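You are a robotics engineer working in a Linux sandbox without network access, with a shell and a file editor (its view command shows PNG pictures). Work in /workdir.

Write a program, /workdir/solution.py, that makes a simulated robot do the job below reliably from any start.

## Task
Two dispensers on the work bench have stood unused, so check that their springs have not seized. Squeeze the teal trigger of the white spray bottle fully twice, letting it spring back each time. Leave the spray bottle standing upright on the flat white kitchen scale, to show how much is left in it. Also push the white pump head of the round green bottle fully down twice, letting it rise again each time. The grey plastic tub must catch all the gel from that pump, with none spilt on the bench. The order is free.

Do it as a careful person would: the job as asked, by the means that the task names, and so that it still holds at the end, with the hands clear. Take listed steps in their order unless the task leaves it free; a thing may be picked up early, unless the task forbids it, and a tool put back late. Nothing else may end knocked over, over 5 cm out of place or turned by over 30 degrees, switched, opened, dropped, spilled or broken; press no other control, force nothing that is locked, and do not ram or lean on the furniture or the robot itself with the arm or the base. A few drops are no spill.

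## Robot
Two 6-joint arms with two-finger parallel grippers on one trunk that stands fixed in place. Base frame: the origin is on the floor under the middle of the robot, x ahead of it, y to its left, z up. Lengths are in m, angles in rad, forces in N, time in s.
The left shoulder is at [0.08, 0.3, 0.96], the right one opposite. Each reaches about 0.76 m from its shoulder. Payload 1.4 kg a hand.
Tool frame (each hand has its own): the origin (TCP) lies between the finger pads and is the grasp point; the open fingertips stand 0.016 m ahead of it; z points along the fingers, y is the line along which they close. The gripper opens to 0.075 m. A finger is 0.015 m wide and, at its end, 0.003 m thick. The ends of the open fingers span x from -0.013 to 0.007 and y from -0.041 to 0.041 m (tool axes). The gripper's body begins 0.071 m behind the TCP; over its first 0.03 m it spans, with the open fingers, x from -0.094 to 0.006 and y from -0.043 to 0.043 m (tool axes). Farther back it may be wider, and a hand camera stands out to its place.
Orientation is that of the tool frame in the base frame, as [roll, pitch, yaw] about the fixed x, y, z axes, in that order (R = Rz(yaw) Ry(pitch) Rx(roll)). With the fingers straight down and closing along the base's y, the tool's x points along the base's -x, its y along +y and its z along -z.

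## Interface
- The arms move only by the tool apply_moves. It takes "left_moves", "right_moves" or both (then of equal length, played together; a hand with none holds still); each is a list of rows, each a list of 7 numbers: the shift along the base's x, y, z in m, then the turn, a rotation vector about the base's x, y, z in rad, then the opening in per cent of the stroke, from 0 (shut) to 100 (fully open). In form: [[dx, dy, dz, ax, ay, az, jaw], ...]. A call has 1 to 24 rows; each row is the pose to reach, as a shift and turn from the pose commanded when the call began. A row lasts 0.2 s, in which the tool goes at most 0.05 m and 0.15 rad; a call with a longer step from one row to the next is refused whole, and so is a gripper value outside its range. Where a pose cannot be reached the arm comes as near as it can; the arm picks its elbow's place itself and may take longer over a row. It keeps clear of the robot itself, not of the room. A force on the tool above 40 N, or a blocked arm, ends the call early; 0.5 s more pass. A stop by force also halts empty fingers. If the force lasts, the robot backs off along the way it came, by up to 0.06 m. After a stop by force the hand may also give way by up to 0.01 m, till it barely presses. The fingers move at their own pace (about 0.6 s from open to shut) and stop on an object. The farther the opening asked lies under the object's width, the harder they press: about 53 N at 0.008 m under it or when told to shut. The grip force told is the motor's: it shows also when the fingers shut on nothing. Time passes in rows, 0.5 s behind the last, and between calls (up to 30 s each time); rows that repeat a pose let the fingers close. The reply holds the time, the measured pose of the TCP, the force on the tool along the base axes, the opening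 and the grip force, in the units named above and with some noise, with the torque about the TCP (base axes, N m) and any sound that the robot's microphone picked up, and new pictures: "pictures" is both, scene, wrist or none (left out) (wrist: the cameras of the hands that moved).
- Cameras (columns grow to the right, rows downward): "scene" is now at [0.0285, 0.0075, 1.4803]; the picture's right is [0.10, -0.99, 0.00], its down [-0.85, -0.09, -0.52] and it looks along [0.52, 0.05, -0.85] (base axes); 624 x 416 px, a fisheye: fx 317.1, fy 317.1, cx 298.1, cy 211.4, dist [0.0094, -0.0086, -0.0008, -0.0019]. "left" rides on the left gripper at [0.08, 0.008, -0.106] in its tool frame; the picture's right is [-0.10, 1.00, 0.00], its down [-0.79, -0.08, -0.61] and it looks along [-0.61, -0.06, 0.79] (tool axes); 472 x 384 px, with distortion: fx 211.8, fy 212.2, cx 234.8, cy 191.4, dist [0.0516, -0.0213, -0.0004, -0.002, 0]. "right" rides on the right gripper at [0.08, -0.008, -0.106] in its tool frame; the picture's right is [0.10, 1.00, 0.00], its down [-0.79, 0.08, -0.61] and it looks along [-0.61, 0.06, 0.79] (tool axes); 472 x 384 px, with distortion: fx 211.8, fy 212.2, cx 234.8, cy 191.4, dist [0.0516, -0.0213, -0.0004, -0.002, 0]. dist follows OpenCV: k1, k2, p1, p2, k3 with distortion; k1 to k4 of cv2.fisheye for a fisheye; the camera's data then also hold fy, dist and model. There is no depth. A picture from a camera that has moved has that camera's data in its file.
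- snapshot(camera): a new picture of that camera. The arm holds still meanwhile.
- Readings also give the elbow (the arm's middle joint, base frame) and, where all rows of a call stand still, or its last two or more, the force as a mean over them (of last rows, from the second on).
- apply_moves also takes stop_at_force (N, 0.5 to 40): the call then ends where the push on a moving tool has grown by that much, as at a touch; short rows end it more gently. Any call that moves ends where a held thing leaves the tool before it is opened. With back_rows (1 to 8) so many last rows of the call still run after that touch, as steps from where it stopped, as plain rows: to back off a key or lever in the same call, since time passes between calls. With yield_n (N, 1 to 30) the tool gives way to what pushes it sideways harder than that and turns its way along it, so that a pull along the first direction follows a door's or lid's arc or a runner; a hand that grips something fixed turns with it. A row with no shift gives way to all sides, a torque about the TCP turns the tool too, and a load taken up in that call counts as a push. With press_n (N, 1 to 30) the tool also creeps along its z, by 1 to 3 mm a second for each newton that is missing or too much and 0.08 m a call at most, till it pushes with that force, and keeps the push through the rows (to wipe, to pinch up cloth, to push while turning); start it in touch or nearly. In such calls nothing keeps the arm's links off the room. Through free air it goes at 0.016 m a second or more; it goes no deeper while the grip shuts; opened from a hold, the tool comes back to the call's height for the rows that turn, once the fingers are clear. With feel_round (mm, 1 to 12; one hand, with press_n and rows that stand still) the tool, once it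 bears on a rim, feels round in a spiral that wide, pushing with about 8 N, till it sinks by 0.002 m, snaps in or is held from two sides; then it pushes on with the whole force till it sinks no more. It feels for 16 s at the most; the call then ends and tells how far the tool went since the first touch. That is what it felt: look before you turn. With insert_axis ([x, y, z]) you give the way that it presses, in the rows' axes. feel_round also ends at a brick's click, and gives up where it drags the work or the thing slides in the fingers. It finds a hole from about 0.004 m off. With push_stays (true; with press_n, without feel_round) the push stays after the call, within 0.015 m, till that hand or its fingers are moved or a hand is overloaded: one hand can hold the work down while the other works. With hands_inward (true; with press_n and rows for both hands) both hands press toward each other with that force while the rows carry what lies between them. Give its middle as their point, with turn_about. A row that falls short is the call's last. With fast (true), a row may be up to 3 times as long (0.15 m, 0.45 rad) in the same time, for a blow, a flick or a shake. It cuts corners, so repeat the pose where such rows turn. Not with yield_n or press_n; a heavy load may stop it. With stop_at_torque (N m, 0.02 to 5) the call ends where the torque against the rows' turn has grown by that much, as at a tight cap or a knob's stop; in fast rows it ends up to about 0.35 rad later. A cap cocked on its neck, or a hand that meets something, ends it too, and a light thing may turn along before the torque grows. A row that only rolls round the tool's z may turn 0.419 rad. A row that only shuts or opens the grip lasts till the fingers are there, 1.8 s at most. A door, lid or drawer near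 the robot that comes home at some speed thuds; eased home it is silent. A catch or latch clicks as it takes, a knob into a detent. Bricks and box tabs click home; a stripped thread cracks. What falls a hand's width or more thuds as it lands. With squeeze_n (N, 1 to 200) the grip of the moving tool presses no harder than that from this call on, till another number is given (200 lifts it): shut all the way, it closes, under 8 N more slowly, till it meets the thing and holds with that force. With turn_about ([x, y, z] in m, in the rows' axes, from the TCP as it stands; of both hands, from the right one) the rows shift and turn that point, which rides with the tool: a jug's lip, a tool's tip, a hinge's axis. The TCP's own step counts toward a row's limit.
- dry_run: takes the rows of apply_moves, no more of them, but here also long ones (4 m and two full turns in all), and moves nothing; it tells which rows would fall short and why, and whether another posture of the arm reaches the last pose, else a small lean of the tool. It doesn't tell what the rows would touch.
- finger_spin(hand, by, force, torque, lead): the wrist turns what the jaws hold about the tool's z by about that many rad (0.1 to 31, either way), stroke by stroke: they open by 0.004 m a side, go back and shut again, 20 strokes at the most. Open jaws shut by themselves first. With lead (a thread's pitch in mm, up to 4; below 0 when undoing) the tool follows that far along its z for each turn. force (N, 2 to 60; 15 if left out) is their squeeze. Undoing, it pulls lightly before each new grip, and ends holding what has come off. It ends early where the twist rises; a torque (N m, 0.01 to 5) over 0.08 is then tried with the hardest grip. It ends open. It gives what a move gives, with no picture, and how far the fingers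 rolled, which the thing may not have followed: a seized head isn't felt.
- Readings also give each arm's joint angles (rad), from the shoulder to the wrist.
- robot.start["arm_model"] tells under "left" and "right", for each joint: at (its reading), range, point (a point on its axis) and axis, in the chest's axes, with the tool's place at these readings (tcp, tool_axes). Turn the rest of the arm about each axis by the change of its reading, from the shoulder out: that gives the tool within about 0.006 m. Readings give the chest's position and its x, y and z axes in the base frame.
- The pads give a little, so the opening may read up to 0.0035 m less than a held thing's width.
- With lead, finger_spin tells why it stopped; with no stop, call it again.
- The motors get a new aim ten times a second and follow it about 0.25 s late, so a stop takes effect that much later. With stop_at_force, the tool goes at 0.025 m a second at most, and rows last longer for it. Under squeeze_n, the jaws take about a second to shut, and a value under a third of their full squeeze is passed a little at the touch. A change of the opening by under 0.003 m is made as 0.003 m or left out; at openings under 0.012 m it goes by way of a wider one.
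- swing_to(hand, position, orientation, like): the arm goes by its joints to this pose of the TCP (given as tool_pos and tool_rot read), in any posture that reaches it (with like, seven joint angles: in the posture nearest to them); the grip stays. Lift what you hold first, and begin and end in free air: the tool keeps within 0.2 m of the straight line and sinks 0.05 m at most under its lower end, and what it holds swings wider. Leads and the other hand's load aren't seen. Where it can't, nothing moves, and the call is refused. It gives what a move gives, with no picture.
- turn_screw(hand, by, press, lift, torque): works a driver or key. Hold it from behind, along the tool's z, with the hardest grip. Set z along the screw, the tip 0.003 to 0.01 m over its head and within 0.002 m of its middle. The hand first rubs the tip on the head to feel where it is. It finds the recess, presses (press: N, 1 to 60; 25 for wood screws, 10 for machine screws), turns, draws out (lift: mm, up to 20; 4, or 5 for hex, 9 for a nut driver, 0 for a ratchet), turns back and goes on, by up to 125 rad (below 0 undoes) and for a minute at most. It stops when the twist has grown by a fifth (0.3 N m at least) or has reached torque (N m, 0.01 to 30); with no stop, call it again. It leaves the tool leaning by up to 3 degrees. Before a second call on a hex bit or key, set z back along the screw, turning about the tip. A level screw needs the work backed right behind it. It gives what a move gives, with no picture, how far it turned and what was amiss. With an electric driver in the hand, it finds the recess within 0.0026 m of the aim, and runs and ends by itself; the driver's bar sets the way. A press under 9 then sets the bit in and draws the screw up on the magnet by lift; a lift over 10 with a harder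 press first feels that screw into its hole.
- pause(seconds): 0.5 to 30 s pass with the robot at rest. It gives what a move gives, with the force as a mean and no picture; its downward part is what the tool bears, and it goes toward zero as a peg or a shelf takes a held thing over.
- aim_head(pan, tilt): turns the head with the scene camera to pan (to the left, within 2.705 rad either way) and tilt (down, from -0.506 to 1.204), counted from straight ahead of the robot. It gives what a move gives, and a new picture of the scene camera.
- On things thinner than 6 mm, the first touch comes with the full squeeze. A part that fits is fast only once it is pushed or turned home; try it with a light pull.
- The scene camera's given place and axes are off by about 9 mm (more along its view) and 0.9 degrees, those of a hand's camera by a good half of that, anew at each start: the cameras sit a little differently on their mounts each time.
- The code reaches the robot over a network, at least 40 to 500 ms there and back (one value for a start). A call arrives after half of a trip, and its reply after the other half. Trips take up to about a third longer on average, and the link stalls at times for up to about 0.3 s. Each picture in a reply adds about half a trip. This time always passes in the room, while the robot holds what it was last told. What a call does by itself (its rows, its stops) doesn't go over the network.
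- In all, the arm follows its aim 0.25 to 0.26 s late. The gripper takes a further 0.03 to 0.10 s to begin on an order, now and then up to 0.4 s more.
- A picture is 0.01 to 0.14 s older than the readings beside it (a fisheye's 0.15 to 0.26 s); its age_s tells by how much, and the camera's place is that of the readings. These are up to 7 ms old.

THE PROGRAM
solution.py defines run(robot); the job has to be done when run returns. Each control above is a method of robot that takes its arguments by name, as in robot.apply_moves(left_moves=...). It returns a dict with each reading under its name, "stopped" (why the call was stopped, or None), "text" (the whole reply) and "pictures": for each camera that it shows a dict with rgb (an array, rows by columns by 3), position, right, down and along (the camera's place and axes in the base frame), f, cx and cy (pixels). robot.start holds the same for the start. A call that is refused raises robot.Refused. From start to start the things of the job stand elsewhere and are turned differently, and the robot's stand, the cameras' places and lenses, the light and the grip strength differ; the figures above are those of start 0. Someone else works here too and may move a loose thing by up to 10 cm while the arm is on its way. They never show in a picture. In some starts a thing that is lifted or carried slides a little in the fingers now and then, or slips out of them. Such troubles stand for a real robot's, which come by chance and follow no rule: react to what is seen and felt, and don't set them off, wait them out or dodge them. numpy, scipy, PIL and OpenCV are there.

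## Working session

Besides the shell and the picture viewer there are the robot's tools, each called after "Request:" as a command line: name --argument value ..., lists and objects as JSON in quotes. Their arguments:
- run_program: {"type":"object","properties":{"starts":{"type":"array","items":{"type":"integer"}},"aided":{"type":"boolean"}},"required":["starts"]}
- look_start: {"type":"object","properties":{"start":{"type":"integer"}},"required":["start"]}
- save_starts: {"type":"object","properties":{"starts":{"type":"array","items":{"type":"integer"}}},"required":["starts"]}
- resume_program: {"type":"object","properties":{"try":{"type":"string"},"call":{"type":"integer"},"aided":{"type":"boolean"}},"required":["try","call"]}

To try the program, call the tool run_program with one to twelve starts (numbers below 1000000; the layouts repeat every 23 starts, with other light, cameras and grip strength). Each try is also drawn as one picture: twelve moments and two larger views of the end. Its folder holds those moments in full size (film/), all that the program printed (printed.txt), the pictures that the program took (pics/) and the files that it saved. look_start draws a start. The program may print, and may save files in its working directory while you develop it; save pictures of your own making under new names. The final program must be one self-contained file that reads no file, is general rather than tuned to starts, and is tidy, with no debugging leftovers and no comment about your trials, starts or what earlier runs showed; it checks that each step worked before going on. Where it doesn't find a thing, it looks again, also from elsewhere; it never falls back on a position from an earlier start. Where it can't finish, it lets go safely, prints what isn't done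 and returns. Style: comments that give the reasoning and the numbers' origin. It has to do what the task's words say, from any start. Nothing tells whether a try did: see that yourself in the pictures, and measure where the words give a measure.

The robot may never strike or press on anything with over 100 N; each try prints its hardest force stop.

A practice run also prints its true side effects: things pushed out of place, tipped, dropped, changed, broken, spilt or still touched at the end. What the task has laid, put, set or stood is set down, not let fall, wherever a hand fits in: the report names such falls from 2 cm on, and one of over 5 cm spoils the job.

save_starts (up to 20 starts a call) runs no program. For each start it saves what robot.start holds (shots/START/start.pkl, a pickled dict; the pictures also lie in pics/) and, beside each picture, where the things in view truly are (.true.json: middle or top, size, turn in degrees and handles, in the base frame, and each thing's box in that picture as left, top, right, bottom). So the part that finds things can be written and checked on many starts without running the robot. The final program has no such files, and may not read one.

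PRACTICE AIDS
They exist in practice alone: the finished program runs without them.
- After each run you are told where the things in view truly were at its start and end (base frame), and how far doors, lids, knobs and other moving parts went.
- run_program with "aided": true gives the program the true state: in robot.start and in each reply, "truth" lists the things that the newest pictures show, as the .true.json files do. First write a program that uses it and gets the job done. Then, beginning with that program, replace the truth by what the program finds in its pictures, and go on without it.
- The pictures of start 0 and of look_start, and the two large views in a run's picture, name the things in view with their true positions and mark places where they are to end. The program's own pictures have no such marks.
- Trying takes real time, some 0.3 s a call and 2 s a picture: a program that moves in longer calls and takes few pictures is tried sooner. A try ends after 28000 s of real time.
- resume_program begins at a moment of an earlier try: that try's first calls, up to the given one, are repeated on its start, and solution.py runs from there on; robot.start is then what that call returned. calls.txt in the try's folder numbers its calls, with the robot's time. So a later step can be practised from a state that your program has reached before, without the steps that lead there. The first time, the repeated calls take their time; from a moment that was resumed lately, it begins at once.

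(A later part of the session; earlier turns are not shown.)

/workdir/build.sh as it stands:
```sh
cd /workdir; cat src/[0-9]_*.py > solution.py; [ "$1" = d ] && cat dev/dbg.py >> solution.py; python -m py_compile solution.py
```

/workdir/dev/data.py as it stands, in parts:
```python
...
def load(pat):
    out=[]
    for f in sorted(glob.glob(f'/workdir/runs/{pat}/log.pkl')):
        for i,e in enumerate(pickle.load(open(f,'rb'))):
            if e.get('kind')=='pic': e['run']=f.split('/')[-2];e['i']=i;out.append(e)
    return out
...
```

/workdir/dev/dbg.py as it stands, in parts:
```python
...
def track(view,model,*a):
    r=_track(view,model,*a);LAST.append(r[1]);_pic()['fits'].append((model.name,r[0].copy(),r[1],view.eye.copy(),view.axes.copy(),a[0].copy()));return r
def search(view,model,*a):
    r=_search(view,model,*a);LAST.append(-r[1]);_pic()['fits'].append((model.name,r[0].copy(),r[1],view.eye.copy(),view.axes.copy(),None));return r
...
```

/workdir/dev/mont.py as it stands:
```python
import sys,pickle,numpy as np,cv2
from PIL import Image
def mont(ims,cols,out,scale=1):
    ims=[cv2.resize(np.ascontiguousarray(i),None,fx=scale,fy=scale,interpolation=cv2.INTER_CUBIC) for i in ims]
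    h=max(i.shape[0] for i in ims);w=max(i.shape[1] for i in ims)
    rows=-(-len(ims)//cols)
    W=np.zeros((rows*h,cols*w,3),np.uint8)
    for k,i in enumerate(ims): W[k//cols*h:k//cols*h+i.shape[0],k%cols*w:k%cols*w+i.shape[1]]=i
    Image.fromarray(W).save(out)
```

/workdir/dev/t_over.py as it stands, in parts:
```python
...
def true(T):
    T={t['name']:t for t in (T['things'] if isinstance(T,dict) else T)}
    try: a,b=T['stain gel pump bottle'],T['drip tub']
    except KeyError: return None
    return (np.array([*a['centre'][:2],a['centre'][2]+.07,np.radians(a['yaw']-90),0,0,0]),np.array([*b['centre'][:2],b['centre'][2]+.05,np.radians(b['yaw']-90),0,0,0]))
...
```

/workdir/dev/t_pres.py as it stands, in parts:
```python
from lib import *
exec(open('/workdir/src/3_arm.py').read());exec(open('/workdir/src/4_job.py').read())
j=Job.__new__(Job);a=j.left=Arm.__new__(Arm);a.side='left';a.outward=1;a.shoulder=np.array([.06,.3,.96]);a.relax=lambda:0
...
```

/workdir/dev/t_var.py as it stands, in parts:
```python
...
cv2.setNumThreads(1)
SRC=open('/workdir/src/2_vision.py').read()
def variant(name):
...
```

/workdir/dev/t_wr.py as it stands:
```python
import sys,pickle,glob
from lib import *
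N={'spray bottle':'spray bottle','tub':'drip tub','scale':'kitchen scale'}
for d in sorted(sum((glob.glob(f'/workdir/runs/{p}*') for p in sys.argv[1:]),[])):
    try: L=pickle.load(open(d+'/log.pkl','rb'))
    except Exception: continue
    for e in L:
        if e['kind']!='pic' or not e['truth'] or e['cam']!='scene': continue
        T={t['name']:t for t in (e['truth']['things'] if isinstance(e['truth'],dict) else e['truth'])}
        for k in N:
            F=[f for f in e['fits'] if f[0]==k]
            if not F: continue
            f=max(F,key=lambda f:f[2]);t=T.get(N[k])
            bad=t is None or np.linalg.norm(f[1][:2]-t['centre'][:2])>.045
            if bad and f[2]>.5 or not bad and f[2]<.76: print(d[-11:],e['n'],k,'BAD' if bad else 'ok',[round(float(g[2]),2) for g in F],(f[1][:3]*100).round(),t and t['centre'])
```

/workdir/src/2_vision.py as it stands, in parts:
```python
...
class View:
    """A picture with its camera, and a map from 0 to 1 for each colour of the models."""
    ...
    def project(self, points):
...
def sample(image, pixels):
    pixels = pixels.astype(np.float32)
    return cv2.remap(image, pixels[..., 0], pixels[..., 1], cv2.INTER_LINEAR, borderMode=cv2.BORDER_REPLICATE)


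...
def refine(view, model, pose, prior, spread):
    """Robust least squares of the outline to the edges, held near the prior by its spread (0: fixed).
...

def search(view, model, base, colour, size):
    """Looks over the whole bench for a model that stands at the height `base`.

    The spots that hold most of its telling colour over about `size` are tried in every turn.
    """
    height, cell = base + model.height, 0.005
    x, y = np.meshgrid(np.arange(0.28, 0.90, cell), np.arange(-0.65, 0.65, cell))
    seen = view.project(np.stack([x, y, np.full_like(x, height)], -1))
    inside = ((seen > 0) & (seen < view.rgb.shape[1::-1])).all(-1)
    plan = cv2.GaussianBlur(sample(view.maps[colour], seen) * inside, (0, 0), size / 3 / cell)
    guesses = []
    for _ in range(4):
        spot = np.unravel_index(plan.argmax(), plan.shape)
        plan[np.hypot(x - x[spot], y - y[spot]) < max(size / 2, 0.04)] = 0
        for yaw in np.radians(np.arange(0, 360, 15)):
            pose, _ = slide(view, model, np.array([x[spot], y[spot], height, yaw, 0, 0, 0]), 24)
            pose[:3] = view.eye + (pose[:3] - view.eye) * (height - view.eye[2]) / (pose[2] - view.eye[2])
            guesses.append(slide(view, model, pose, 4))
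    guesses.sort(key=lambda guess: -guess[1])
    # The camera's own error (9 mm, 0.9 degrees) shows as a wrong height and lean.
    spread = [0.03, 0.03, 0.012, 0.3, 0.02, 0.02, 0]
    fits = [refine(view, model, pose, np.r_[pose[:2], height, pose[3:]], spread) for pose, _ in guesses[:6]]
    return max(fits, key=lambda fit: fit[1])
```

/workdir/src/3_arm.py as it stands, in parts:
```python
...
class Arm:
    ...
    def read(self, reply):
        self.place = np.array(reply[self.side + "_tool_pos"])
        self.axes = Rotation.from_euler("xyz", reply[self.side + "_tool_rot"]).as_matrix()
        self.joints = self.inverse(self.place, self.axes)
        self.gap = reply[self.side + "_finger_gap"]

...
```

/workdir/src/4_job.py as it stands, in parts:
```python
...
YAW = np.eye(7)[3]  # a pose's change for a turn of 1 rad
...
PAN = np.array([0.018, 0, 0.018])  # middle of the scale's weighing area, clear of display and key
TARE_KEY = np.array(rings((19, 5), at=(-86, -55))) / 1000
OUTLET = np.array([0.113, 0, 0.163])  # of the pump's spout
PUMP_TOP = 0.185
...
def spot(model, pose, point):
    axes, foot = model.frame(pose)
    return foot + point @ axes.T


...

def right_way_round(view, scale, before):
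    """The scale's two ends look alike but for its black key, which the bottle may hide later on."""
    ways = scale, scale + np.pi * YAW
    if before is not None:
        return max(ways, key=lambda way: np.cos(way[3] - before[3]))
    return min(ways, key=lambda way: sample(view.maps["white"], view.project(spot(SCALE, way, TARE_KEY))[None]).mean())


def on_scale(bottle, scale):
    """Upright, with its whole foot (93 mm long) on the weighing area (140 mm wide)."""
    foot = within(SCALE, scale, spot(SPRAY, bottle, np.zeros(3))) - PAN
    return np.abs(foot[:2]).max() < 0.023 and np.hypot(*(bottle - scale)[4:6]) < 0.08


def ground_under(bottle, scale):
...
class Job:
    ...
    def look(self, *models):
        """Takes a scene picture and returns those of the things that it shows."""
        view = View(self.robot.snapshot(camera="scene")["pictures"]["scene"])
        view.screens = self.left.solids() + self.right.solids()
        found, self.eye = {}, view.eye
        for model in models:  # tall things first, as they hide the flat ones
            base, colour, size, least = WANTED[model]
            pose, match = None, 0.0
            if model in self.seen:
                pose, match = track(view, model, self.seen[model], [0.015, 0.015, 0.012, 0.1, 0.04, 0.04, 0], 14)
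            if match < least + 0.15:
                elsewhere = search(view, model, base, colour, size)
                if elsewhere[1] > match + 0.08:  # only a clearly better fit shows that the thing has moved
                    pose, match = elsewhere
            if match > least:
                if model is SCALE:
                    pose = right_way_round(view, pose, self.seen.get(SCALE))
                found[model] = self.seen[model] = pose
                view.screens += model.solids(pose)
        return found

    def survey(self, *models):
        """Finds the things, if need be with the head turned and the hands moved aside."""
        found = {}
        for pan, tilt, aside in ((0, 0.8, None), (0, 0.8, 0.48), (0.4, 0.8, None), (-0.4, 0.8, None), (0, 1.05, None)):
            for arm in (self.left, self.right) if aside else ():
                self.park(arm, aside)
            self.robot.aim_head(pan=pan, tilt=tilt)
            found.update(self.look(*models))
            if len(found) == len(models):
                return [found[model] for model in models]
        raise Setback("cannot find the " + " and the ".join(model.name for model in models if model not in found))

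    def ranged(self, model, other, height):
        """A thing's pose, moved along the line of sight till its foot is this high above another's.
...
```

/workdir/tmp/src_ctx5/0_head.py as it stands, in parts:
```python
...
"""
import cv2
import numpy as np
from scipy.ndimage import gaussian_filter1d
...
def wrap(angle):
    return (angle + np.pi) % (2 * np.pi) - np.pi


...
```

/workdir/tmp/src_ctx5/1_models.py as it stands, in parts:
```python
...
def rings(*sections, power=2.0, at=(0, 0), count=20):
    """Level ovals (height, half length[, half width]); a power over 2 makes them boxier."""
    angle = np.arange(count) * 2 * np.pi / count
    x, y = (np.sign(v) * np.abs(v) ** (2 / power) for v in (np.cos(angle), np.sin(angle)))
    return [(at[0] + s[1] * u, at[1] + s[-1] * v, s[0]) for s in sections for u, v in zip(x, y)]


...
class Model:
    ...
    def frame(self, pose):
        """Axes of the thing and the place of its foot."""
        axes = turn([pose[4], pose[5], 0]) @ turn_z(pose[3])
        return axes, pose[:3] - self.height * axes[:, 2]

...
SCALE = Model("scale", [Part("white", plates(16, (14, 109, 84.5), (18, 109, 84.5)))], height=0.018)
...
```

```bash
cd /workdir/dev && python t_wr.py 027 028 030 031 | head -60; python - <<'E'
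import json,glob
for s in sorted(glob.glob('/workdir/shots/*')):
    fs=glob.glob(s+'/pics/*scene*.true.json')
    if not fs: continue
    T=json.load(open(fs[0]));T=T['things'] if isinstance(T,dict) else T
    print(s.split('/')[-1],[(t['name'][:12],[round(c,2) for c in t['centre'][:2]],t.get('yaw')) for t in T if 'centre' in t and t['name'] not in('spray bottle','drip tub','stain gel pump bottle') and 'now' not in t])
E
```

```text
028_start57 67 scale BAD [0.0, 0.66] [59. 69. 88.] [0.58, 0.26, 0.869]
028_start57 75 spray bottle ok [0.74, 0.55] [ 51.  16. 113.] [0.51, 0.144, 1.035]
028_start57 77 spray bottle ok [0.63, 0.57] [ 53.  20. 113.] [0.541, 0.185, 1.033]
028_start75 80 spray bottle ok [0.75, 0.59] [ 56.  16. 111.] [0.554, 0.154, 1.029]
030_start15 84 scale ok [0.75, 0.74] [53. 29. 87.] [0.53, 0.31, 0.869]
030_start15 92 spray bottle ok [0.69, 0.54] [ 47.  19. 110.] [0.479, 0.204, 1.028]
030_start15 94 spray bottle ok [0.69, 0.59] [ 50.  23. 110.] [0.508, 0.245, 1.028]
030_start15 96 spray bottle ok [0.66, 0.61] [ 53.  27. 110.] [0.534, 0.287, 1.031]
030_start15 98 spray bottle ok [0.69, 0.54] [ 55.  30. 110.] [0.549, 0.315, 1.033]
030_start17 80 scale BAD [0.0, 0.51] [48. 70. 88.] [0.48, 0.31, 0.869]
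030_start17 84 spray bottle ok [0.74, 0.73] [ 41.  11. 109.] [0.42, 0.12, 0.997]
030_start17 108 scale BAD [0.0, 0.66] [45. 72. 88.] [0.48, 0.31, 0.869]
030_start17 118 spray bottle ok [0.75, 0.56] [ 48.  26. 111.] [0.481, 0.264, 1.029]
030_start17 414 spray bottle ok [0.75, 0.76] [ 52.  33. 108.] [0.501, 0.31, 1.013]
031_start17 69 scale BAD [0.0, 0.51] [47. 69. 88.] [0.48, 0.31, 0.869]
031_start36 76 spray bottle ok [0.75, 0.65] [ 47.   9. 111.] [0.458, 0.096, 1.031]
031_start38 74 spray bottle ok [0.7, 0.48] [ 54.  28. 112.] [0.532, 0.284, 1.032]
031_start39 66 spray bottle ok [0.16, 0.65] [ 53.  16. 108.] [0.536, 0.147, 0.996]
031_start39 99 spray bottle ok [0.74, 0.46] [ 50.  30. 113.] [0.509, 0.294, 1.031]
031_start40 85 scale ok [0.0, 0.0] [48. 32. 88.] [0.48, 0.31, 0.869]
031_start63 72 scale ok [0.0, 0.0] [48. 32. 88.] [0.48, 0.31, 0.869]
031_start63 112 scale BAD [0.0, 0.79] [27. 70. 88.] [0.48, 0.31, 0.869]
031_start63 116 scale BAD [0.2, 0.96] [48. 72. 87.] [0.48, 0.31, 0.869]
0 [('kitchen scal', [0.53, 0.26], -90.0), ('sponge', [0.7, 0.32], None), ('soap end', [0.73, 0.13], 60.0), ('face cloth', [0.53, 0.68], None), ('enamel bowl', [0.82, 0.23], 90.0), ('docket pad', [0.72, -0.42], -90.0), ('dosing cup', [0.82, 0.4], -90.0), ('soap end', [0.76, 0.06], 110.0)]
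1 [('kitchen scal', [0.58, 0.26], -90.0), ('sponge', [0.75, 0.32], None), ('soap end', [0.78, 0.13], 60.0), ('face cloth', [0.58, 0.68], None)]
10 [('kitchen scal', [0.48, 0.21], -90.0), ('sponge', [0.65, 0.27], None), ('face cloth', [0.48, 0.63], None)]
11 [('kitchen scal', [0.58, 0.26], -90.0), ('sponge', [0.75, 0.32], None), ('face cloth', [0.58, 0.68], None)]
12 [('kitchen scal', [0.53, 0.26], -90.0), ('sponge', [0.7, 0.32], None), ('face cloth', [0.53, 0.68], None), ('docket pad', [0.72, -0.42], -90.0), ('enamel bowl', [0.82, 0.23], 90.0), ('dosing cup', [0.82, 0.4], -90.0)]
2 [('kitchen scal', [0.48, 0.26], -90.0), ('sponge', [0.65, 0.32], None), ('rubber stamp', [0.67, -0.56], -90.0), ('face cloth', [0.48, 0.68], None), ('knitted wool', [0.83, -0.23], None), ('button blank', [0.81, -0.44], -90.0), ('bobble remov', [0.79, -0.07], -90.0)]
23 [('kitchen scal', [0.53, 0.26], -90.0), ('sponge', [0.7, 0.32], None), ('soap end', [0.73, 0.13], 60.0), ('face cloth', [0.53, 0.68], None), ('enamel bowl', [0.82, 0.23], 90.0), ('docket pad', [0.72, -0.42], -90.0), ('dosing cup', [0.82, 0.4], -90.0), ('soap end', [0.76, 0.06], 110.0)]
24 [('kitchen scal', [0.58, 0.26], -90.0), ('sponge', [0.75, 0.32], None), ('soap end', [0.78, 0.13], 60.0), ('face cloth', [0.58, 0.68], None)]
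25 [('kitchen scal', [0.48, 0.26], -90.0), ('sponge', [0.65, 0.32], None), ('rubber stamp', [0.67, -0.56], -90.0), ('button blank', [0.8, -0.44], 90.0), ('face cloth', [0.48, 0.68], None), ('button blank', [0.81, -0.44], -90.0), ('knitted wool', [0.83, -0.23], None)]
26 [('kitchen scal', [0.53, 0.26], -90.0), ('sponge', [0.7, 0.32], None), ('soap end', [0.73, 0.13], 60.0), ('face cloth', [0.53, 0.68], None), ('enamel bowl', [0.82, 0.23], 90.0), ('docket pad', [0.72, -0.42], -90.0), ('soap end', [0.76, 0.06], 110.0), ('dosing cup', [0.82, 0.4], -90.0)]
27 [('kitchen scal', [0.58, 0.21], -90.0), ('sponge', [0.75, 0.27], None), ('face cloth', [0.58, 0.63], None), ('soap end', [0.78, 0.08], 60.0)]
28 [('kitchen scal', [0.53, 0.21], -90.0), ('sponge', [0.7, 0.27], None), ('face cloth', [0.53, 0.63], None), ('soap end', [0.73, 0.08], 60.0), ('dosing cup', [0.82, 0.35], -90.0), ('enamel bowl', [0.82, 0.18], 90.0), ('stirring pad', [0.72, 0.6], 110.0), ('docket pad', [0.72, -0.47], -90.0)]
29 [('kitchen scal', [0.53, 0.26], -90.0), ('sponge', [0.7, 0.32], None), ('soap end', [0.73, 0.13], 60.0), ('face cloth', [0.53, 0.68], None), ('enamel bowl', [0.82, 0.23], 90.0), ('docket pad', [0.72, -0.42], -90.0), ('dosing cup', [0.82, 0.4], -90.0)]
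3 [('kitchen scal', [0.53, 0.26], -90.0), ('sponge', [0.7, 0.32], None), ('soap end', [0.73, 0.13], 60.0), ('face cloth', [0.53, 0.68], None), ('enamel bowl', [0.82, 0.23], 90.0), ('docket pad', [0.72, -0.42], -90.0), ('dosing cup', [0.82, 0.4], -90.0), ('soap end', [0.76, 0.06], 110.0)]
30 [('kitchen scal', [0.53, 0.31], -90.0), ('sponge', [0.7, 0.37], None), ('soap end', [0.73, 0.18], 60.0), ('docket pad', [0.72, -0.37], -90.0), ('enamel bowl', [0.82, 0.28], 90.0), ('face cloth', [0.53, 0.73], None), ('dosing cup', [0.82, 0.45], -90.0)]
31 [('kitchen scal', [0.53, 0.26], -90.0), ('sponge', [0.7, 0.32], None), ('enamel bowl', [0.82, 0.23], 90.0), ('docket pad', [0.72, -0.42], -90.0), ('dosing cup', [0.82, 0.4], -90.0)]
32 [('kitchen scal', [0.58, 0.21], -90.0), ('sponge', [0.75, 0.27], None), ('face cloth', [0.58, 0.63], None)]
33 [('kitchen scal', [0.48, 0.21], -90.0), ('sponge', [0.65, 0.27], None), ('face cloth', [0.48, 0.63], None)]
34 [('kitchen scal', [0.58, 0.26], -90.0), ('sponge', [0.75, 0.32], None), ('face cloth', [0.58, 0.68], None)]
35 [('kitchen scal', [0.53, 0.26], -90.0), ('sponge', [0.7, 0.32], None), ('face cloth', [0.53, 0.68], None), ('docket pad', [0.72, -0.42], -90.0), ('enamel bowl', [0.82, 0.23], 90.0), ('soap end', [0.76, 0.06], 110.0), ('dosing cup', [0.82, 0.4], -90.0)]
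4 [('kitchen scal', [0.58, 0.21], -90.0), ('sponge', [0.75, 0.27], None), ('face cloth', [0.58, 0.63], None), ('soap end', [0.78, 0.08], 60.0)]
46 [('kitchen scal', [0.53, 0.26], -90.0), ('sponge', [0.7, 0.32], None), ('soap end', [0.73, 0.13], 60.0), ('face cloth', [0.53, 0.68], None), ('enamel bowl', [0.82, 0.23], 90.0), ('docket pad', [0.72, -0.42], -90.0), ('dosing cup', [0.82, 0.4], -90.0)]
47 [('kitchen scal', [0.58, 0.26], -90.0), ('sponge', [0.75, 0.32], None), ('soap end', [0.78, 0.13], 60.0), ('face cloth', [0.58, 0.68], None)]
48 [('kitchen scal', [0.48, 0.26], -90.0), ('sponge', [0.65, 0.32], None), ('rubber stamp', [0.67, -0.56], -90.0), ('face cloth', [0.48, 0.68], None), ('button blank', [0.81, -0.44], -90.0), ('knitted wool', [0.83, -0.23], None)]
49 [('kitchen scal', [0.53, 0.26], -90.0), ('sponge', [0.7, 0.32], None), ('soap end', [0.73, 0.13], 60.0), ('face cloth', [0.53, 0.68], None), ('enamel bowl', [0.82, 0.23], 90.0), ('docket pad', [0.72, -0.42], -90.0), ('dosing cup', [0.82, 0.4], -90.0)]
5 [('kitchen scal', [0.53, 0.21], -90.0), ('sponge', [0.7, 0.27], None), ('face cloth', [0.53, 0.63], None), ('dosing cup', [0.82, 0.35], -90.0), ('enamel bowl', [0.82, 0.18], 90.0), ('stirring pad', [0.72, 0.6], 110.0), ('docket pad', [0.72, -0.47], -90.0)]
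50 [('kitchen scal', [0.58, 0.21], -90.0), ('sponge', [0.75, 0.27], None), ('face cloth', [0.58, 0.63], None), ('soap end', [0.78, 0.08], 60.0)]
51 [('kitchen scal', [0.53, 0.21], -90.0), ('sponge', [0.7, 0.27], None), ('face cloth', [0.53, 0.63], None), ('soap end', [0.73, 0.08], 60.0), ('dosing cup', [0.82, 0.35], -90.0), ('enamel bowl', [0.82, 0.18], 90.0), ('stirring pad', [0.72, 0.6], 110.0), ('docket pad', [0.72, -0.47], -90.0)]
52 [('kitchen scal', [0.53, 0.26], -90.0), ('sponge', [0.7, 0.32], None), ('soap end', [0.73, 0.13], 60.0), ('face cloth', [0.53, 0.68], None), ('enamel bowl', [0.82, 0.23], 90.0), ('docket pad', [0.72, -0.42], -90.0), ('dosing cup', [0.82, 0.4], -90.0)]
6 [('kitchen scal', [0.53, 0.26], -90.0), ('sponge', [0.7, 0.32], None), ('soap end', [0.73, 0.13], 60.0), ('face cloth', [0.53, 0.68], None), ('enamel bowl', [0.82, 0.23], 90.0), ('docket pad', [0.72, -0.42], -90.0), ('dosing cup', [0.82, 0.4], -90.0)]
7 [('kitchen scal', [0.53, 0.31], -90.0), ('sponge', [0.7, 0.37], None), ('soap end', [0.73, 0.18], 60.0), ('docket pad', [0.72, -0.37], -90.0), ('enamel bowl', [0.82, 0.28], 90.0), ('dosing cup', [0.82, 0.45], -90.0)]
8 [('kitchen scal', [0.53, 0.26], -90.0), ('sponge', [0.7, 0.32], None), ('face cloth', [0.53, 0.68], None), ('enamel bowl', [0.82, 0.23], 90.0), ('docket pad', [0.72, -0.42], -90.0), ('dosing cup', [0.82, 0.4], -90.0)]
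9 [('kitchen scal', [0.58, 0.21], -90.0), ('sponge', [0.75, 0.27], None), ('face cloth', [0.58, 0.63], None)]
```

```bash
cd /workdir/dev && cat > t_key.py <<'E'
import sys,pickle,glob
from lib import *
ims=[]
for d in sorted(sum((glob.glob(f'/workdir/runs/{p}*') for p in sys.argv[1:]),[])):
    try: L=pickle.load(open(d+'/log.pkl','rb'))
    except Exception: continue
    e=next(e for e in L if e['kind']=='pic' and e['cam']=='scene' and any(f[0]=='scale' for f in e['fits']))
    f=max((f for f in e['fits'] if f[0]=='scale'),key=lambda f:f[2]);v=View(e['pic']);p=f[1]
    if np.cos(p[3])<0: p=p+np.pi*np.eye(7)[3]
    x,y=np.meshgrid(np.linspace(.125,-.125,200),np.linspace(.1,-.1,160),indexing='ij')
    ax,foot=SCALE.frame(p)
    px=v.project(np.stack([x,y,np.full_like(x,.019)],-1)@ax.T+foot)
    ims.append(np.clip(sample(v.rgb,px),0,255).astype(np.uint8))
    if len(ims)==1: cv2.imwrite('/workdir/m2.png',cv2.resize(e['pic']['rgb'],None,fx=1.5,fy=1.5)[:,:,::-1])
ims=ims[:24]
while len(ims)%8: ims.append(0*ims[0])
cv2.imwrite('/workdir/m.png',np.vstack([np.hstack(ims[i:i+8]) for i in range(0,len(ims),8)])[:,:,::-1])
E
python t_key.py 031 030 028 027
```

```text
(no output)
```

View /workdir/m.png

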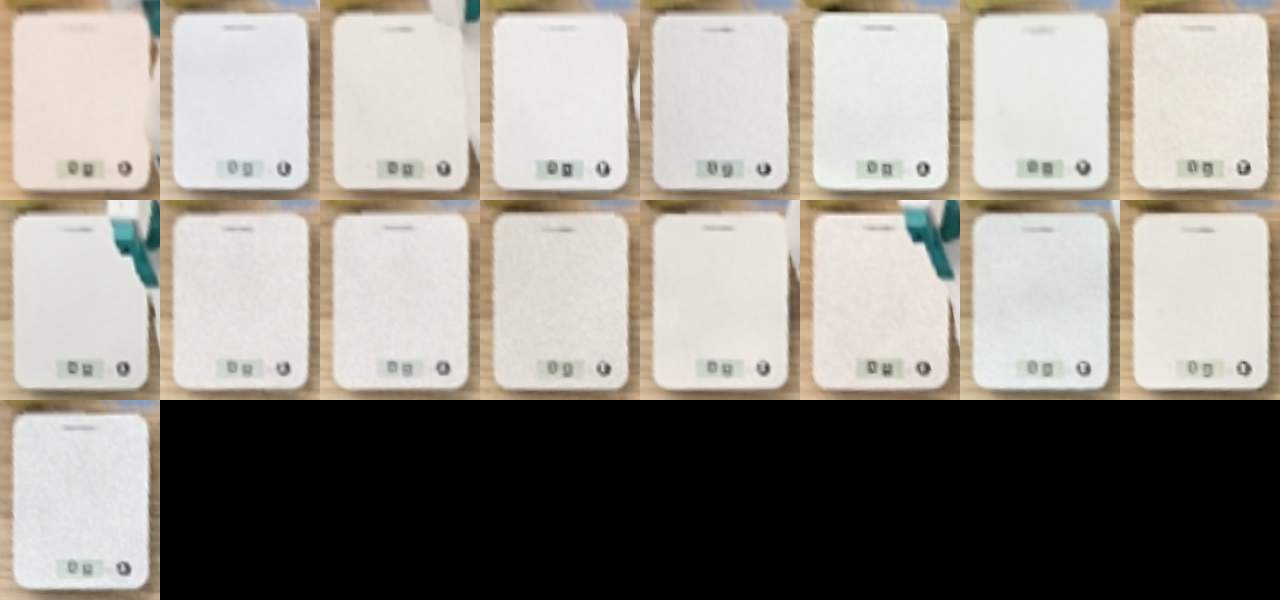

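View /workdir/m2.png

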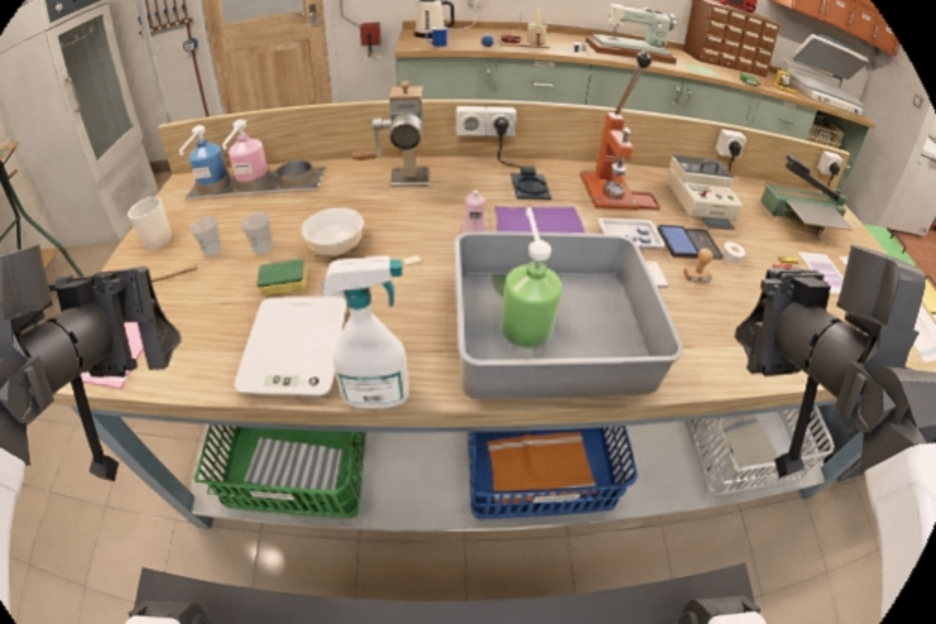

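```bash
cd /workdir && cp -r src tmp/src_ctx6 && python - <<'E'
def rep(f,a,b):
    s=open(f).read();assert s.count(a)==1,(f,a,s.count(a));open(f,'w').write(s.replace(a,b))
rep('src/0_head.py','import cv2\n','from itertools import islice\n\nimport cv2\n')
rep('src/2_vision.py','''def search(view, model, base, colour, size):
    """Looks over the whole bench for a model that stands at the height `base`.
''','''def search(view, model, base, colour, size, likely):
    """Looks over the whole bench for a model that stands at the height `base`, in a pose that is `likely`.
''')
rep('src/2_vision.py','''    fits = [refine(view, model, pose, np.r_[pose[:2], height, pose[3:]], spread) for pose, _ in guesses[:6]]
    return max(fits, key=lambda fit: fit[1])
''','''    fits = (refine(view, model, pose, np.r_[pose[:2], height, pose[3:]], spread) for pose, _ in guesses[:30])
    return max(islice((fit for fit in fits if likely(fit[0])), 6), key=lambda fit: fit[1], default=(None, 0.0))
''')
rep('src/4_job.py','''TARE_KEY = np.array(rings((19, 5), at=(-86, -55))) / 1000
''','''TARE_KEY = np.array([rings((19, radius), at=(-86, -55)) for radius in (5, 15)]) / 1000  # on it and round it
''')
rep('src/4_job.py','''def right_way_round(view, scale, before):
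    """The scale's two ends look alike but for its black key, which the bottle may hide later on."""
    ways = scale, scale + np.pi * YAW
    if before is not None:
        return max(ways, key=lambda way: np.cos(way[3] - before[3]))
    return min(ways, key=lambda way: sample(view.maps["white"], view.project(spot(SCALE, way, TARE_KEY))[None]).mean())
''','''def right_way_round(view, scale, before):
    """The scale's pose with its dark key at the right end; where that is hidden, turned as before.

    None if neither tells: without the key, a pale folded cloth looks just the same.
    """
    def keyed(way):  # the key is about half as bright as the top
        key, top = np.median(sample(view.rgb.mean(2), view.project(spot(SCALE, way, TARE_KEY))), axis=1)
        return key < 0.8 * top and top > 120

    ways = scale, scale + np.pi * YAW
    if keyed(ways[0]) != keyed(ways[1]):
        return max(ways, key=keyed)
    return None if before is None else max(ways, key=lambda way: np.cos(way[3] - before[3]))
''')
rep('src/4_job.py','''            pose, match = None, 0.0
            if model in self.seen:
                pose, match = track(view, model, self.seen[model], [0.015, 0.015, 0.012, 0.1, 0.04, 0.04, 0], 14)
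            if match < least + 0.15:
                elsewhere = search(view, model, base, colour, size)
                if elsewhere[1] > match + 0.08:  # only a clearly better fit shows that the thing has moved
                    pose, match = elsewhere
            if match > least:
                if model is SCALE:
                    pose = right_way_round(view, pose, self.seen.get(SCALE))
''','''            before, pose, match = self.seen.get(model), None, 0.0

            def likely(pose):
                if before is not None:  # someone may have moved it by 10 cm
                    return np.linalg.norm((pose - before)[:2]) < 0.14
                return model is not SCALE or right_way_round(view, pose, None) is not None

            if before is not None:
                pose, match = track(view, model, before, [0.015, 0.015, 0.012, 0.1, 0.04, 0.04, 0], 14)
            if match < least + 0.15:
                elsewhere = search(view, model, base, colour, size, likely)
                if elsewhere[1] > match + 0.08:  # only a clearly better fit shows that the thing has moved
                    pose, match = elsewhere
            if match > least:
                if model is SCALE:
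                    pose = right_way_round(view, pose, before)
''')
rep('src/4_job.py','''        """Finds the things, if need be with the head turned and the hands moved aside."""
        found = {}
''','''        """Finds the things, if need be with the hands moved aside, the head turned, and anywhere on the bench."""
        found = {}
''')
rep('src/4_job.py','''                return [found[model] for model in models]
        raise''','''                return [found[model] for model in models]
            for model in set(models) - set(found) if aside else ():
                self.seen.pop(model, None)
        raise''')
E
sed -i 's/_pic()\[.fits.\].append((model.name,r\[0\].copy(),r\[1\],view.eye.copy(),view.axes.copy(),None));return r/(r[0] is None or _pic()["fits"].append((model.name,r[0].copy(),r[1],view.eye.copy(),view.axes.copy(),None)));return r/' dev/dbg.py; grep -n "def search" -A1 dev/dbg.py
cat > dev/t_key2.py <<'E'
import sys,pickle,glob,time
from lib import *
for f in('3_arm','4_job'): exec(open(f'/workdir/src/{f}.py').read())
from multiprocessing import Pool
def ratio(v,way):
    k,t=np.median(sample(v.rgb.mean(2),v.project(spot(SCALE,way,TARE_KEY))),axis=1);return round(float(k/t),2),int(t)
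def one(d):
    try: L=pickle.load(open(d+'/log.pkl','rb'))
    except Exception: return ''
    E=[e for e in L if e['kind']=='pic' and e['cam']=='scene' and any(f[0]=='scale' for f in e['fits'])]
    if not E: return ''
    e=E[0];v=View(e['pic']);t0=time.time()
    p,m=search(v,SCALE,.86,'white',.17,lambda p:right_way_round(v,p,None) is not None);t1=time.time()-t0
    out='%s %s %.2f %.1fs'%(d[-11:],None if p is None else (p[:2]*100).round(),m,t1)
    if p is not None:
        p=right_way_round(v,p,None);out+=' yaw %.0f %s %s'%(np.degrees(wrap(p[3])),ratio(v,p),ratio(v,p+np.pi*YAW))
    # every later look: does the key ever show at the wrong end?
    n=w=0
    for e in E[1:]:
        f=max((f for f in e['fits'] if f[0]=='scale'),key=lambda f:f[2])
        if f[2]<.75: continue
        q=right_way_round(View(e['pic']),f[1],None)
        n+=q is not None;w+=q is not None and (np.cos(q[3])<.9 or q[1]>.5)
    return out+' later %d keyed %d wrong %d'%(len(E)-1,n,w)
with Pool(6) as P:
    for o in P.imap(one,sorted(sum((glob.glob(f'/workdir/runs/{p}*') for p in sys.argv[1:]),[]))):
        if o: print(o,flush=True)
E
cd dev; python t_key2.py 02[2-9] 03
```

```text
42:def search(view,model,*a):
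43-    r=_search(view,model,*a);LAST.append(-r[1]);(r[0] is None or _pic()["fits"].append((model.name,r[0].copy(),r[1],view.eye.copy(),view.axes.copy(),None)));return r
022_start24 [59. 27.] 1.00 1.5s yaw 0 (0.52, 226) (1.0, 229) later 4 keyed 3 wrong 0
022_start25 [47. 26.] 0.99 1.7s yaw -0 (0.54, 222) (1.0, 217) later 5 keyed 5 wrong 0
022_start26 [54. 26.] 0.85 1.6s yaw 1 (0.48, 229) (1.0, 230) later 5 keyed 5 wrong 0
022_start27 [59. 22.] 1.00 2.0s yaw 1 (0.43, 231) (1.0, 233) later 4 keyed 3 wrong 0
022_start28 [54. 22.] 1.00 1.6s yaw 0 (0.56, 234) (1.0, 230) later 5 keyed 5 wrong 0
022_start29 [53. 27.] 1.00 1.9s yaw -0 (0.54, 230) (1.0, 228) later 10 keyed 10 wrong 0
023_start26 [54. 26.] 0.84 1.6s yaw 1 (0.52, 229) (0.99, 230) later 8 keyed 8 wrong 0
023_start29 [54. 27.] 1.00 1.8s yaw -0 (0.54, 231) (1.0, 230) later 12 keyed 11 wrong 0
024_start30 [55. 32.] 1.00 1.5s yaw 1 (0.55, 206) (1.0, 212) later 9 keyed 8 wrong 0
024_start31 [53. 26.] 0.99 1.7s yaw 0 (0.53, 223) (1.0, 223) later 8 keyed 8 wrong 0
024_start32 [59. 20.] 1.00 1.5s yaw -0 (0.52, 232) (1.0, 229) later 8 keyed 7 wrong 0
024_start33 [48. 19.] 1.00 1.4s yaw -1 (0.59, 222) (0.99, 223) later 8 keyed 8 wrong 0
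024_start34 [58. 26.] 0.91 1.5s yaw 0 (0.52, 233) (1.0, 235) later 8 keyed 8 wrong 0
024_start35 [52. 27.] 1.00 1.6s yaw -0 (0.52, 225) (1.0, 222) later 8 keyed 7 wrong 0
025_start46 [53. 26.] 1.00 1.7s yaw -0 (0.55, 228) (1.0, 232) later 8 keyed 8 wrong 0
025_start47 [58. 27.] 1.00 1.3s yaw 1 (0.55, 220) (1.0, 221) later 9 keyed 8 wrong 0
025_start48 [50. 27.] 0.98 1.9s yaw 1 (0.55, 219) (1.0, 215) later 13 keyed 13 wrong 0
025_start49 [54. 26.] 0.79 2.2s yaw -1 (0.52, 228) (1.01, 230) later 8 keyed 8 wrong 0
025_start50 [59. 21.] 1.00 2.5s yaw -0 (0.42, 231) (1.0, 233) later 15 keyed 14 wrong 0
025_start51 [53. 22.] 1.00 1.5s yaw 0 (0.52, 229) (1.0, 226) later 58 keyed 57 wrong 0
025_start52 [54. 26.] 1.00 1.9s yaw 0 (0.57, 230) (1.0, 227) later 8 keyed 6 wrong 0
025_start53 [54. 30.] 0.98 1.6s yaw 0 (0.56, 227) (1.0, 232) later 9 keyed 8 wrong 0
026_start51 [53. 22.] 1.00 1.5s yaw 0 (0.49, 229) (1.0, 227) later 9 keyed 8 wrong 0
026_start54 [53. 26.] 1.00 1.5s yaw 0 (0.5, 228) (1.0, 224) later 8 keyed 8 wrong 0
026_start55 [60. 19.] 1.00 1.9s yaw -1 (0.51, 222) (0.99, 224) later 8 keyed 7 wrong 0
026_start56 [50. 19.] 1.00 1.8s yaw -0 (0.6, 224) (1.0, 221) later 8 keyed 8 wrong 0
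026_start57 [58. 27.] 0.93 1.6s yaw 0 (0.62, 224) (1.0, 225) later 8 keyed 7 wrong 0
026_start58 [52. 26.] 1.00 1.5s yaw 0 (0.55, 224) (1.0, 226) later 9 keyed 8 wrong 0
026_start69 [52. 25.] 0.98 1.7s yaw 0 (0.5, 229) (1.0, 229) later 8 keyed 8 wrong 0
026_start70 [58. 27.] 1.00 1.5s yaw 0 (0.48, 224) (0.99, 227) later 12 keyed 10 wrong 0
028_start57 [57. 27.] 0.94 1.6s yaw 1 (0.6, 223) (1.0, 225) later 8 keyed 6 wrong 0
028_start71 [49. 27.] 1.00 1.8s yaw -0 (0.59, 229) (1.01, 230) later 8 keyed 8 wrong 0
028_start72 [53. 26.] 0.80 2.1s yaw -1 (0.51, 222) (1.0, 226) later 8 keyed 8 wrong 0
028_start73 [58. 22.] 1.00 1.7s yaw 0 (0.5, 233) (1.0, 234) later 8 keyed 7 wrong 0
028_start74 [53. 22.] 1.00 1.7s yaw 0 (0.52, 225) (1.0, 220) later 9 keyed 8 wrong 0
028_start75 [53. 26.] 1.00 1.5s yaw 1 (0.54, 236) (1.0, 234) later 8 keyed 6 wrong 0
028_start76 [54. 31.] 1.00 1.5s yaw -0 (0.47, 231) (1.0, 234) later 9 keyed 8 wrong 0
028_start77 [52. 26.] 1.00 1.6s yaw 0 (0.47, 226) (1.0, 226) later 8 keyed 8 wrong 0
030_start15 [53. 30.] 0.84 2.3s yaw -0 (0.53, 216) (1.0, 227) later 8 keyed 7 wrong 0
030_start17 [48. 31.] 1.00 1.7s yaw 0 (0.61, 226) (1.0, 225) later 29 keyed 26 wrong 0
031_start17 [48. 31.] 1.00 1.6s yaw 0 (0.58, 226) (1.0, 225) later 8 keyed 7 wrong 0
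031_start36 [50. 26.] 1.00 1.8s yaw -0 (0.57, 219) (1.0, 215) later 9 keyed 9 wrong 0
031_start37 [48. 26.] 0.98 2.7s yaw 1 (0.55, 230) (1.0, 224) later 7 keyed 7 wrong 0
031_start38 [53. 31.] 0.82 1.8s yaw 0 (0.49, 222) (1.01, 229) later 8 keyed 7 wrong 0
031_start39 [47. 32.] 1.00 1.5s yaw 1 (0.59, 230) (0.99, 224) later 11 keyed 11 wrong 0
031_start40 [48. 32.] 1.00 1.4s yaw 0 (0.6, 225) (0.99, 226) later 9 keyed 8 wrong 0
031_start63 [48. 32.] 1.00 1.1s yaw -0 (0.55, 227) (0.99, 227) later 11 keyed 8 wrong 0
```

```bash
cd /workdir && sed -n '/== weigh/,$p' runs/031_start38/trace.txt | cut -c1-200; sed -n '/closed in: angle 90 heading -62/,/SETBACK/p' runs/031_start63/trace.txt | cut -c1-200 | head -30
```

```text
 80 114.0 == weigh returned
 81 117.0    jaw 100 gap 75.0 
 86 125.5 scene [0.83 1.  ] 
            spray true [0.549 0.314 1.093] yaw 132 tilt 0 | off [-1 -1  7  2 -4 -5] trav 0.00/-0.00 
            scale true [0.53  0.31  0.878] yaw 0 tilt 0 | off [-2  1  8  5 -6  3] trav 0.00/0.00
 86 125.5    foot on pan [ 2.  1. -0.] lean [ 2. -8.]
 86 125.5    ranged h 18 true [0.549 0.314 1.093] yaw 132 tilt 0 | off [-2 -1  7  2 -4 -5] trav 0.00/-0.00 on pan [ 2.  1. -0.] 0.018
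 88 130.4   sight spray [0.85 0.85] true [0.549 0.314 1.093] yaw 132 tilt 0 | off [  2  -7   2 -39 -63 -31] trav 0.00/-0.00 tcp [ 13.6 122.8 239.7] gap 75.0  
 91 135.2   sight spray [0.83 0.83] true [0.549 0.314 1.093] yaw 132 tilt 0 | off [  0  -3   2   7 -66 -31] trav 0.00/-0.00 tcp [ 11.7  75.7 203.8] gap 75.0  
 94 138.5   sight spray [0.83 0.84] true [0.549 0.314 1.093] yaw 132 tilt 0 | off [  0  -3   2  -2 -57 -34] trav 0.00/-0.00 tcp [ 13.1  41.5 198.8] gap 75.0  
 97 141.4   sight spray [0.74 0.74] true [0.549 0.314 1.093] yaw 132 tilt 0 | off [  0  -4   2 -10 -50 -38] trav 0.00/-0.00 tcp [ 13.9  -0.4 205.3] gap 75.0  
 99 143.0   sight spray [0.72 0.71] true [0.549 0.314 1.093] yaw 132 tilt 0 | off [  0  -5   1 -24 -47 -41] trav 0.00/-0.00 tcp [ 12.1  -0.6 204.6] gap 75.0  
102 145.5   sight spray [0.65 0.66] true [0.549 0.314 1.093] yaw 132 tilt 0 | off [ -1  -4   1 -43 -44 -39] trav 0.00/-0.00 tcp [ 12.1   0.3 202.2] gap 75.0  
102 145.5    closed in: angle -90 heading 42 joints [-0.26  0.19  2.15 -0.95  0.96  0.08]
103 148.1    jaw 64 gap 49.5 click
104 150.0    jaw 100 gap 75.0 
105 150.0   sight spray [0.71 0.73] true [0.544 0.318 1.093] yaw 132 tilt 1 | off [  2  -3   4 -39 -36 -30] trav -0.07/-0.00 tcp [  8.5   1.6 200.1] gap 75.0  
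108 152.8   sight spray [0.71 0.73] true [0.543 0.319 1.093] yaw 132 tilt 0 | off [ -1  -2   2 -31 -45 -38] trav 0.00/-0.00 tcp [  9.5  -1.3 203.7] gap 75.0  
111 155.4   sight spray [0.69 0.68] true [0.543 0.319 1.093] yaw 132 tilt 0 | off [ -1  -3   1 -42 -44 -40] trav 0.00/-0.00 tcp [ 12.3   0.1 204.1] gap 75.0  
114 157.9   sight spray [0.63 0.63] true [0.543 0.319 1.093] yaw 132 tilt 0 | off [ -2  -4   1 -43 -45 -37] trav 0.00/-0.00 tcp [ 12.5   0.4 202.1] gap 75.0  
115 160.4    jaw 64 gap 49.6 click
116 162.4    jaw 100 gap 74.6 
117 162.4   sight spray [0.69 0.7 ] true [0.537 0.324 1.093] yaw 132 tilt 1 | off [  1  -3   2 -36 -35 -33] trav -0.04/-0.00 tcp [  8.7   0.3 198.7] gap 74.6  
117 162.4 == squeeze returned
122 173.0 scene [0.81 1.  ] 
            spray true [0.536 0.325 1.093] yaw 132 tilt 0 | off [-1  0  7  4 -2 -6] trav 0.00/-0.00 
            scale true [0.53  0.31  0.878] yaw 0 tilt 0 | off [-2  1  8  5 -7  4] trav 0.00/0.00
122 173.0    foot on pan [-10.  13.  -1.] lean [  5. -10.]
122 173.0    ranged h 18 true [0.536 0.325 1.093] yaw 132 tilt 0 | off [-2 -1  8  4 -2 -6] trav 0.00/-0.00 on pan [-11.  12.  -0.] 0.018
 69 103.3    closed in: angle 90 heading -62 joints [-0.06 -0.12  2.47 -0.8  -1.1  -0.05]
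 70 106.4    jaw 0 gap 30.8 
 71 107.7    carried [] {} load 0.0 lag [-0.     0.009 -0.015 -0.005 -0.008 -0.004] q [-0.04 -0.06  2.43 -0.82 -1.2  -0.04] z 1.050 gap 30.8
 72 107.7 scene [ 0.86  0.   -0.  ] 
            spray true [0.418 0.118 1.075] yaw -157 tilt 0 | off [-2  5  2 -4 13  6] trav 0.00/-0.00 
            scale MISSING
 72 107.7    ranged h 0 true [0.418 0.118 1.075] yaw -157 tilt 0 | off [ 0  6  0 -4 13  6] trav 0.00/-0.00 on pan [ -80. -190.  -18.] 0.0
 75 113.1    carried [[0.    0.    0.035]] {} load 8.1 lag [ 0.001 -0.046 -0.035 -0.097  0.001  0.001] q [-0.04 -0.13  2.34 -0.7  -1.2  -0.07] z 1.086 gap 31.6
 76 113.1 scene [0.85 1.  ] 
            spray true [0.415 0.118 1.098] yaw -156 tilt 2 | off [-5  3  9 -5  8 25] trav 0.00/-0.00 
            scale true [0.48  0.31  0.878] yaw 0 tilt 0 | off [ 0  6  0 -3  0  0] trav 0.00/0.00
 76 113.1    foot on pan [ -93. -194.   14.] lean [ 7. 25.]
 76 113.1    sunk 12.1
 76 113.1    ranged h 21 true [0.415 0.118 1.098] yaw -156 tilt 2 | off [ 5  7 -2 -5  8 25] trav 0.00/-0.00 on pan [ -83. -190.    3.] 0.0
 78 117.2    set down: drop 0.021 z 1.062
 78 117.2 SETBACK in weigh the spray bottle slides in the fingers []
```

```bash
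cd /workdir && sh build.sh d && echo ok
```

```text
ok
```

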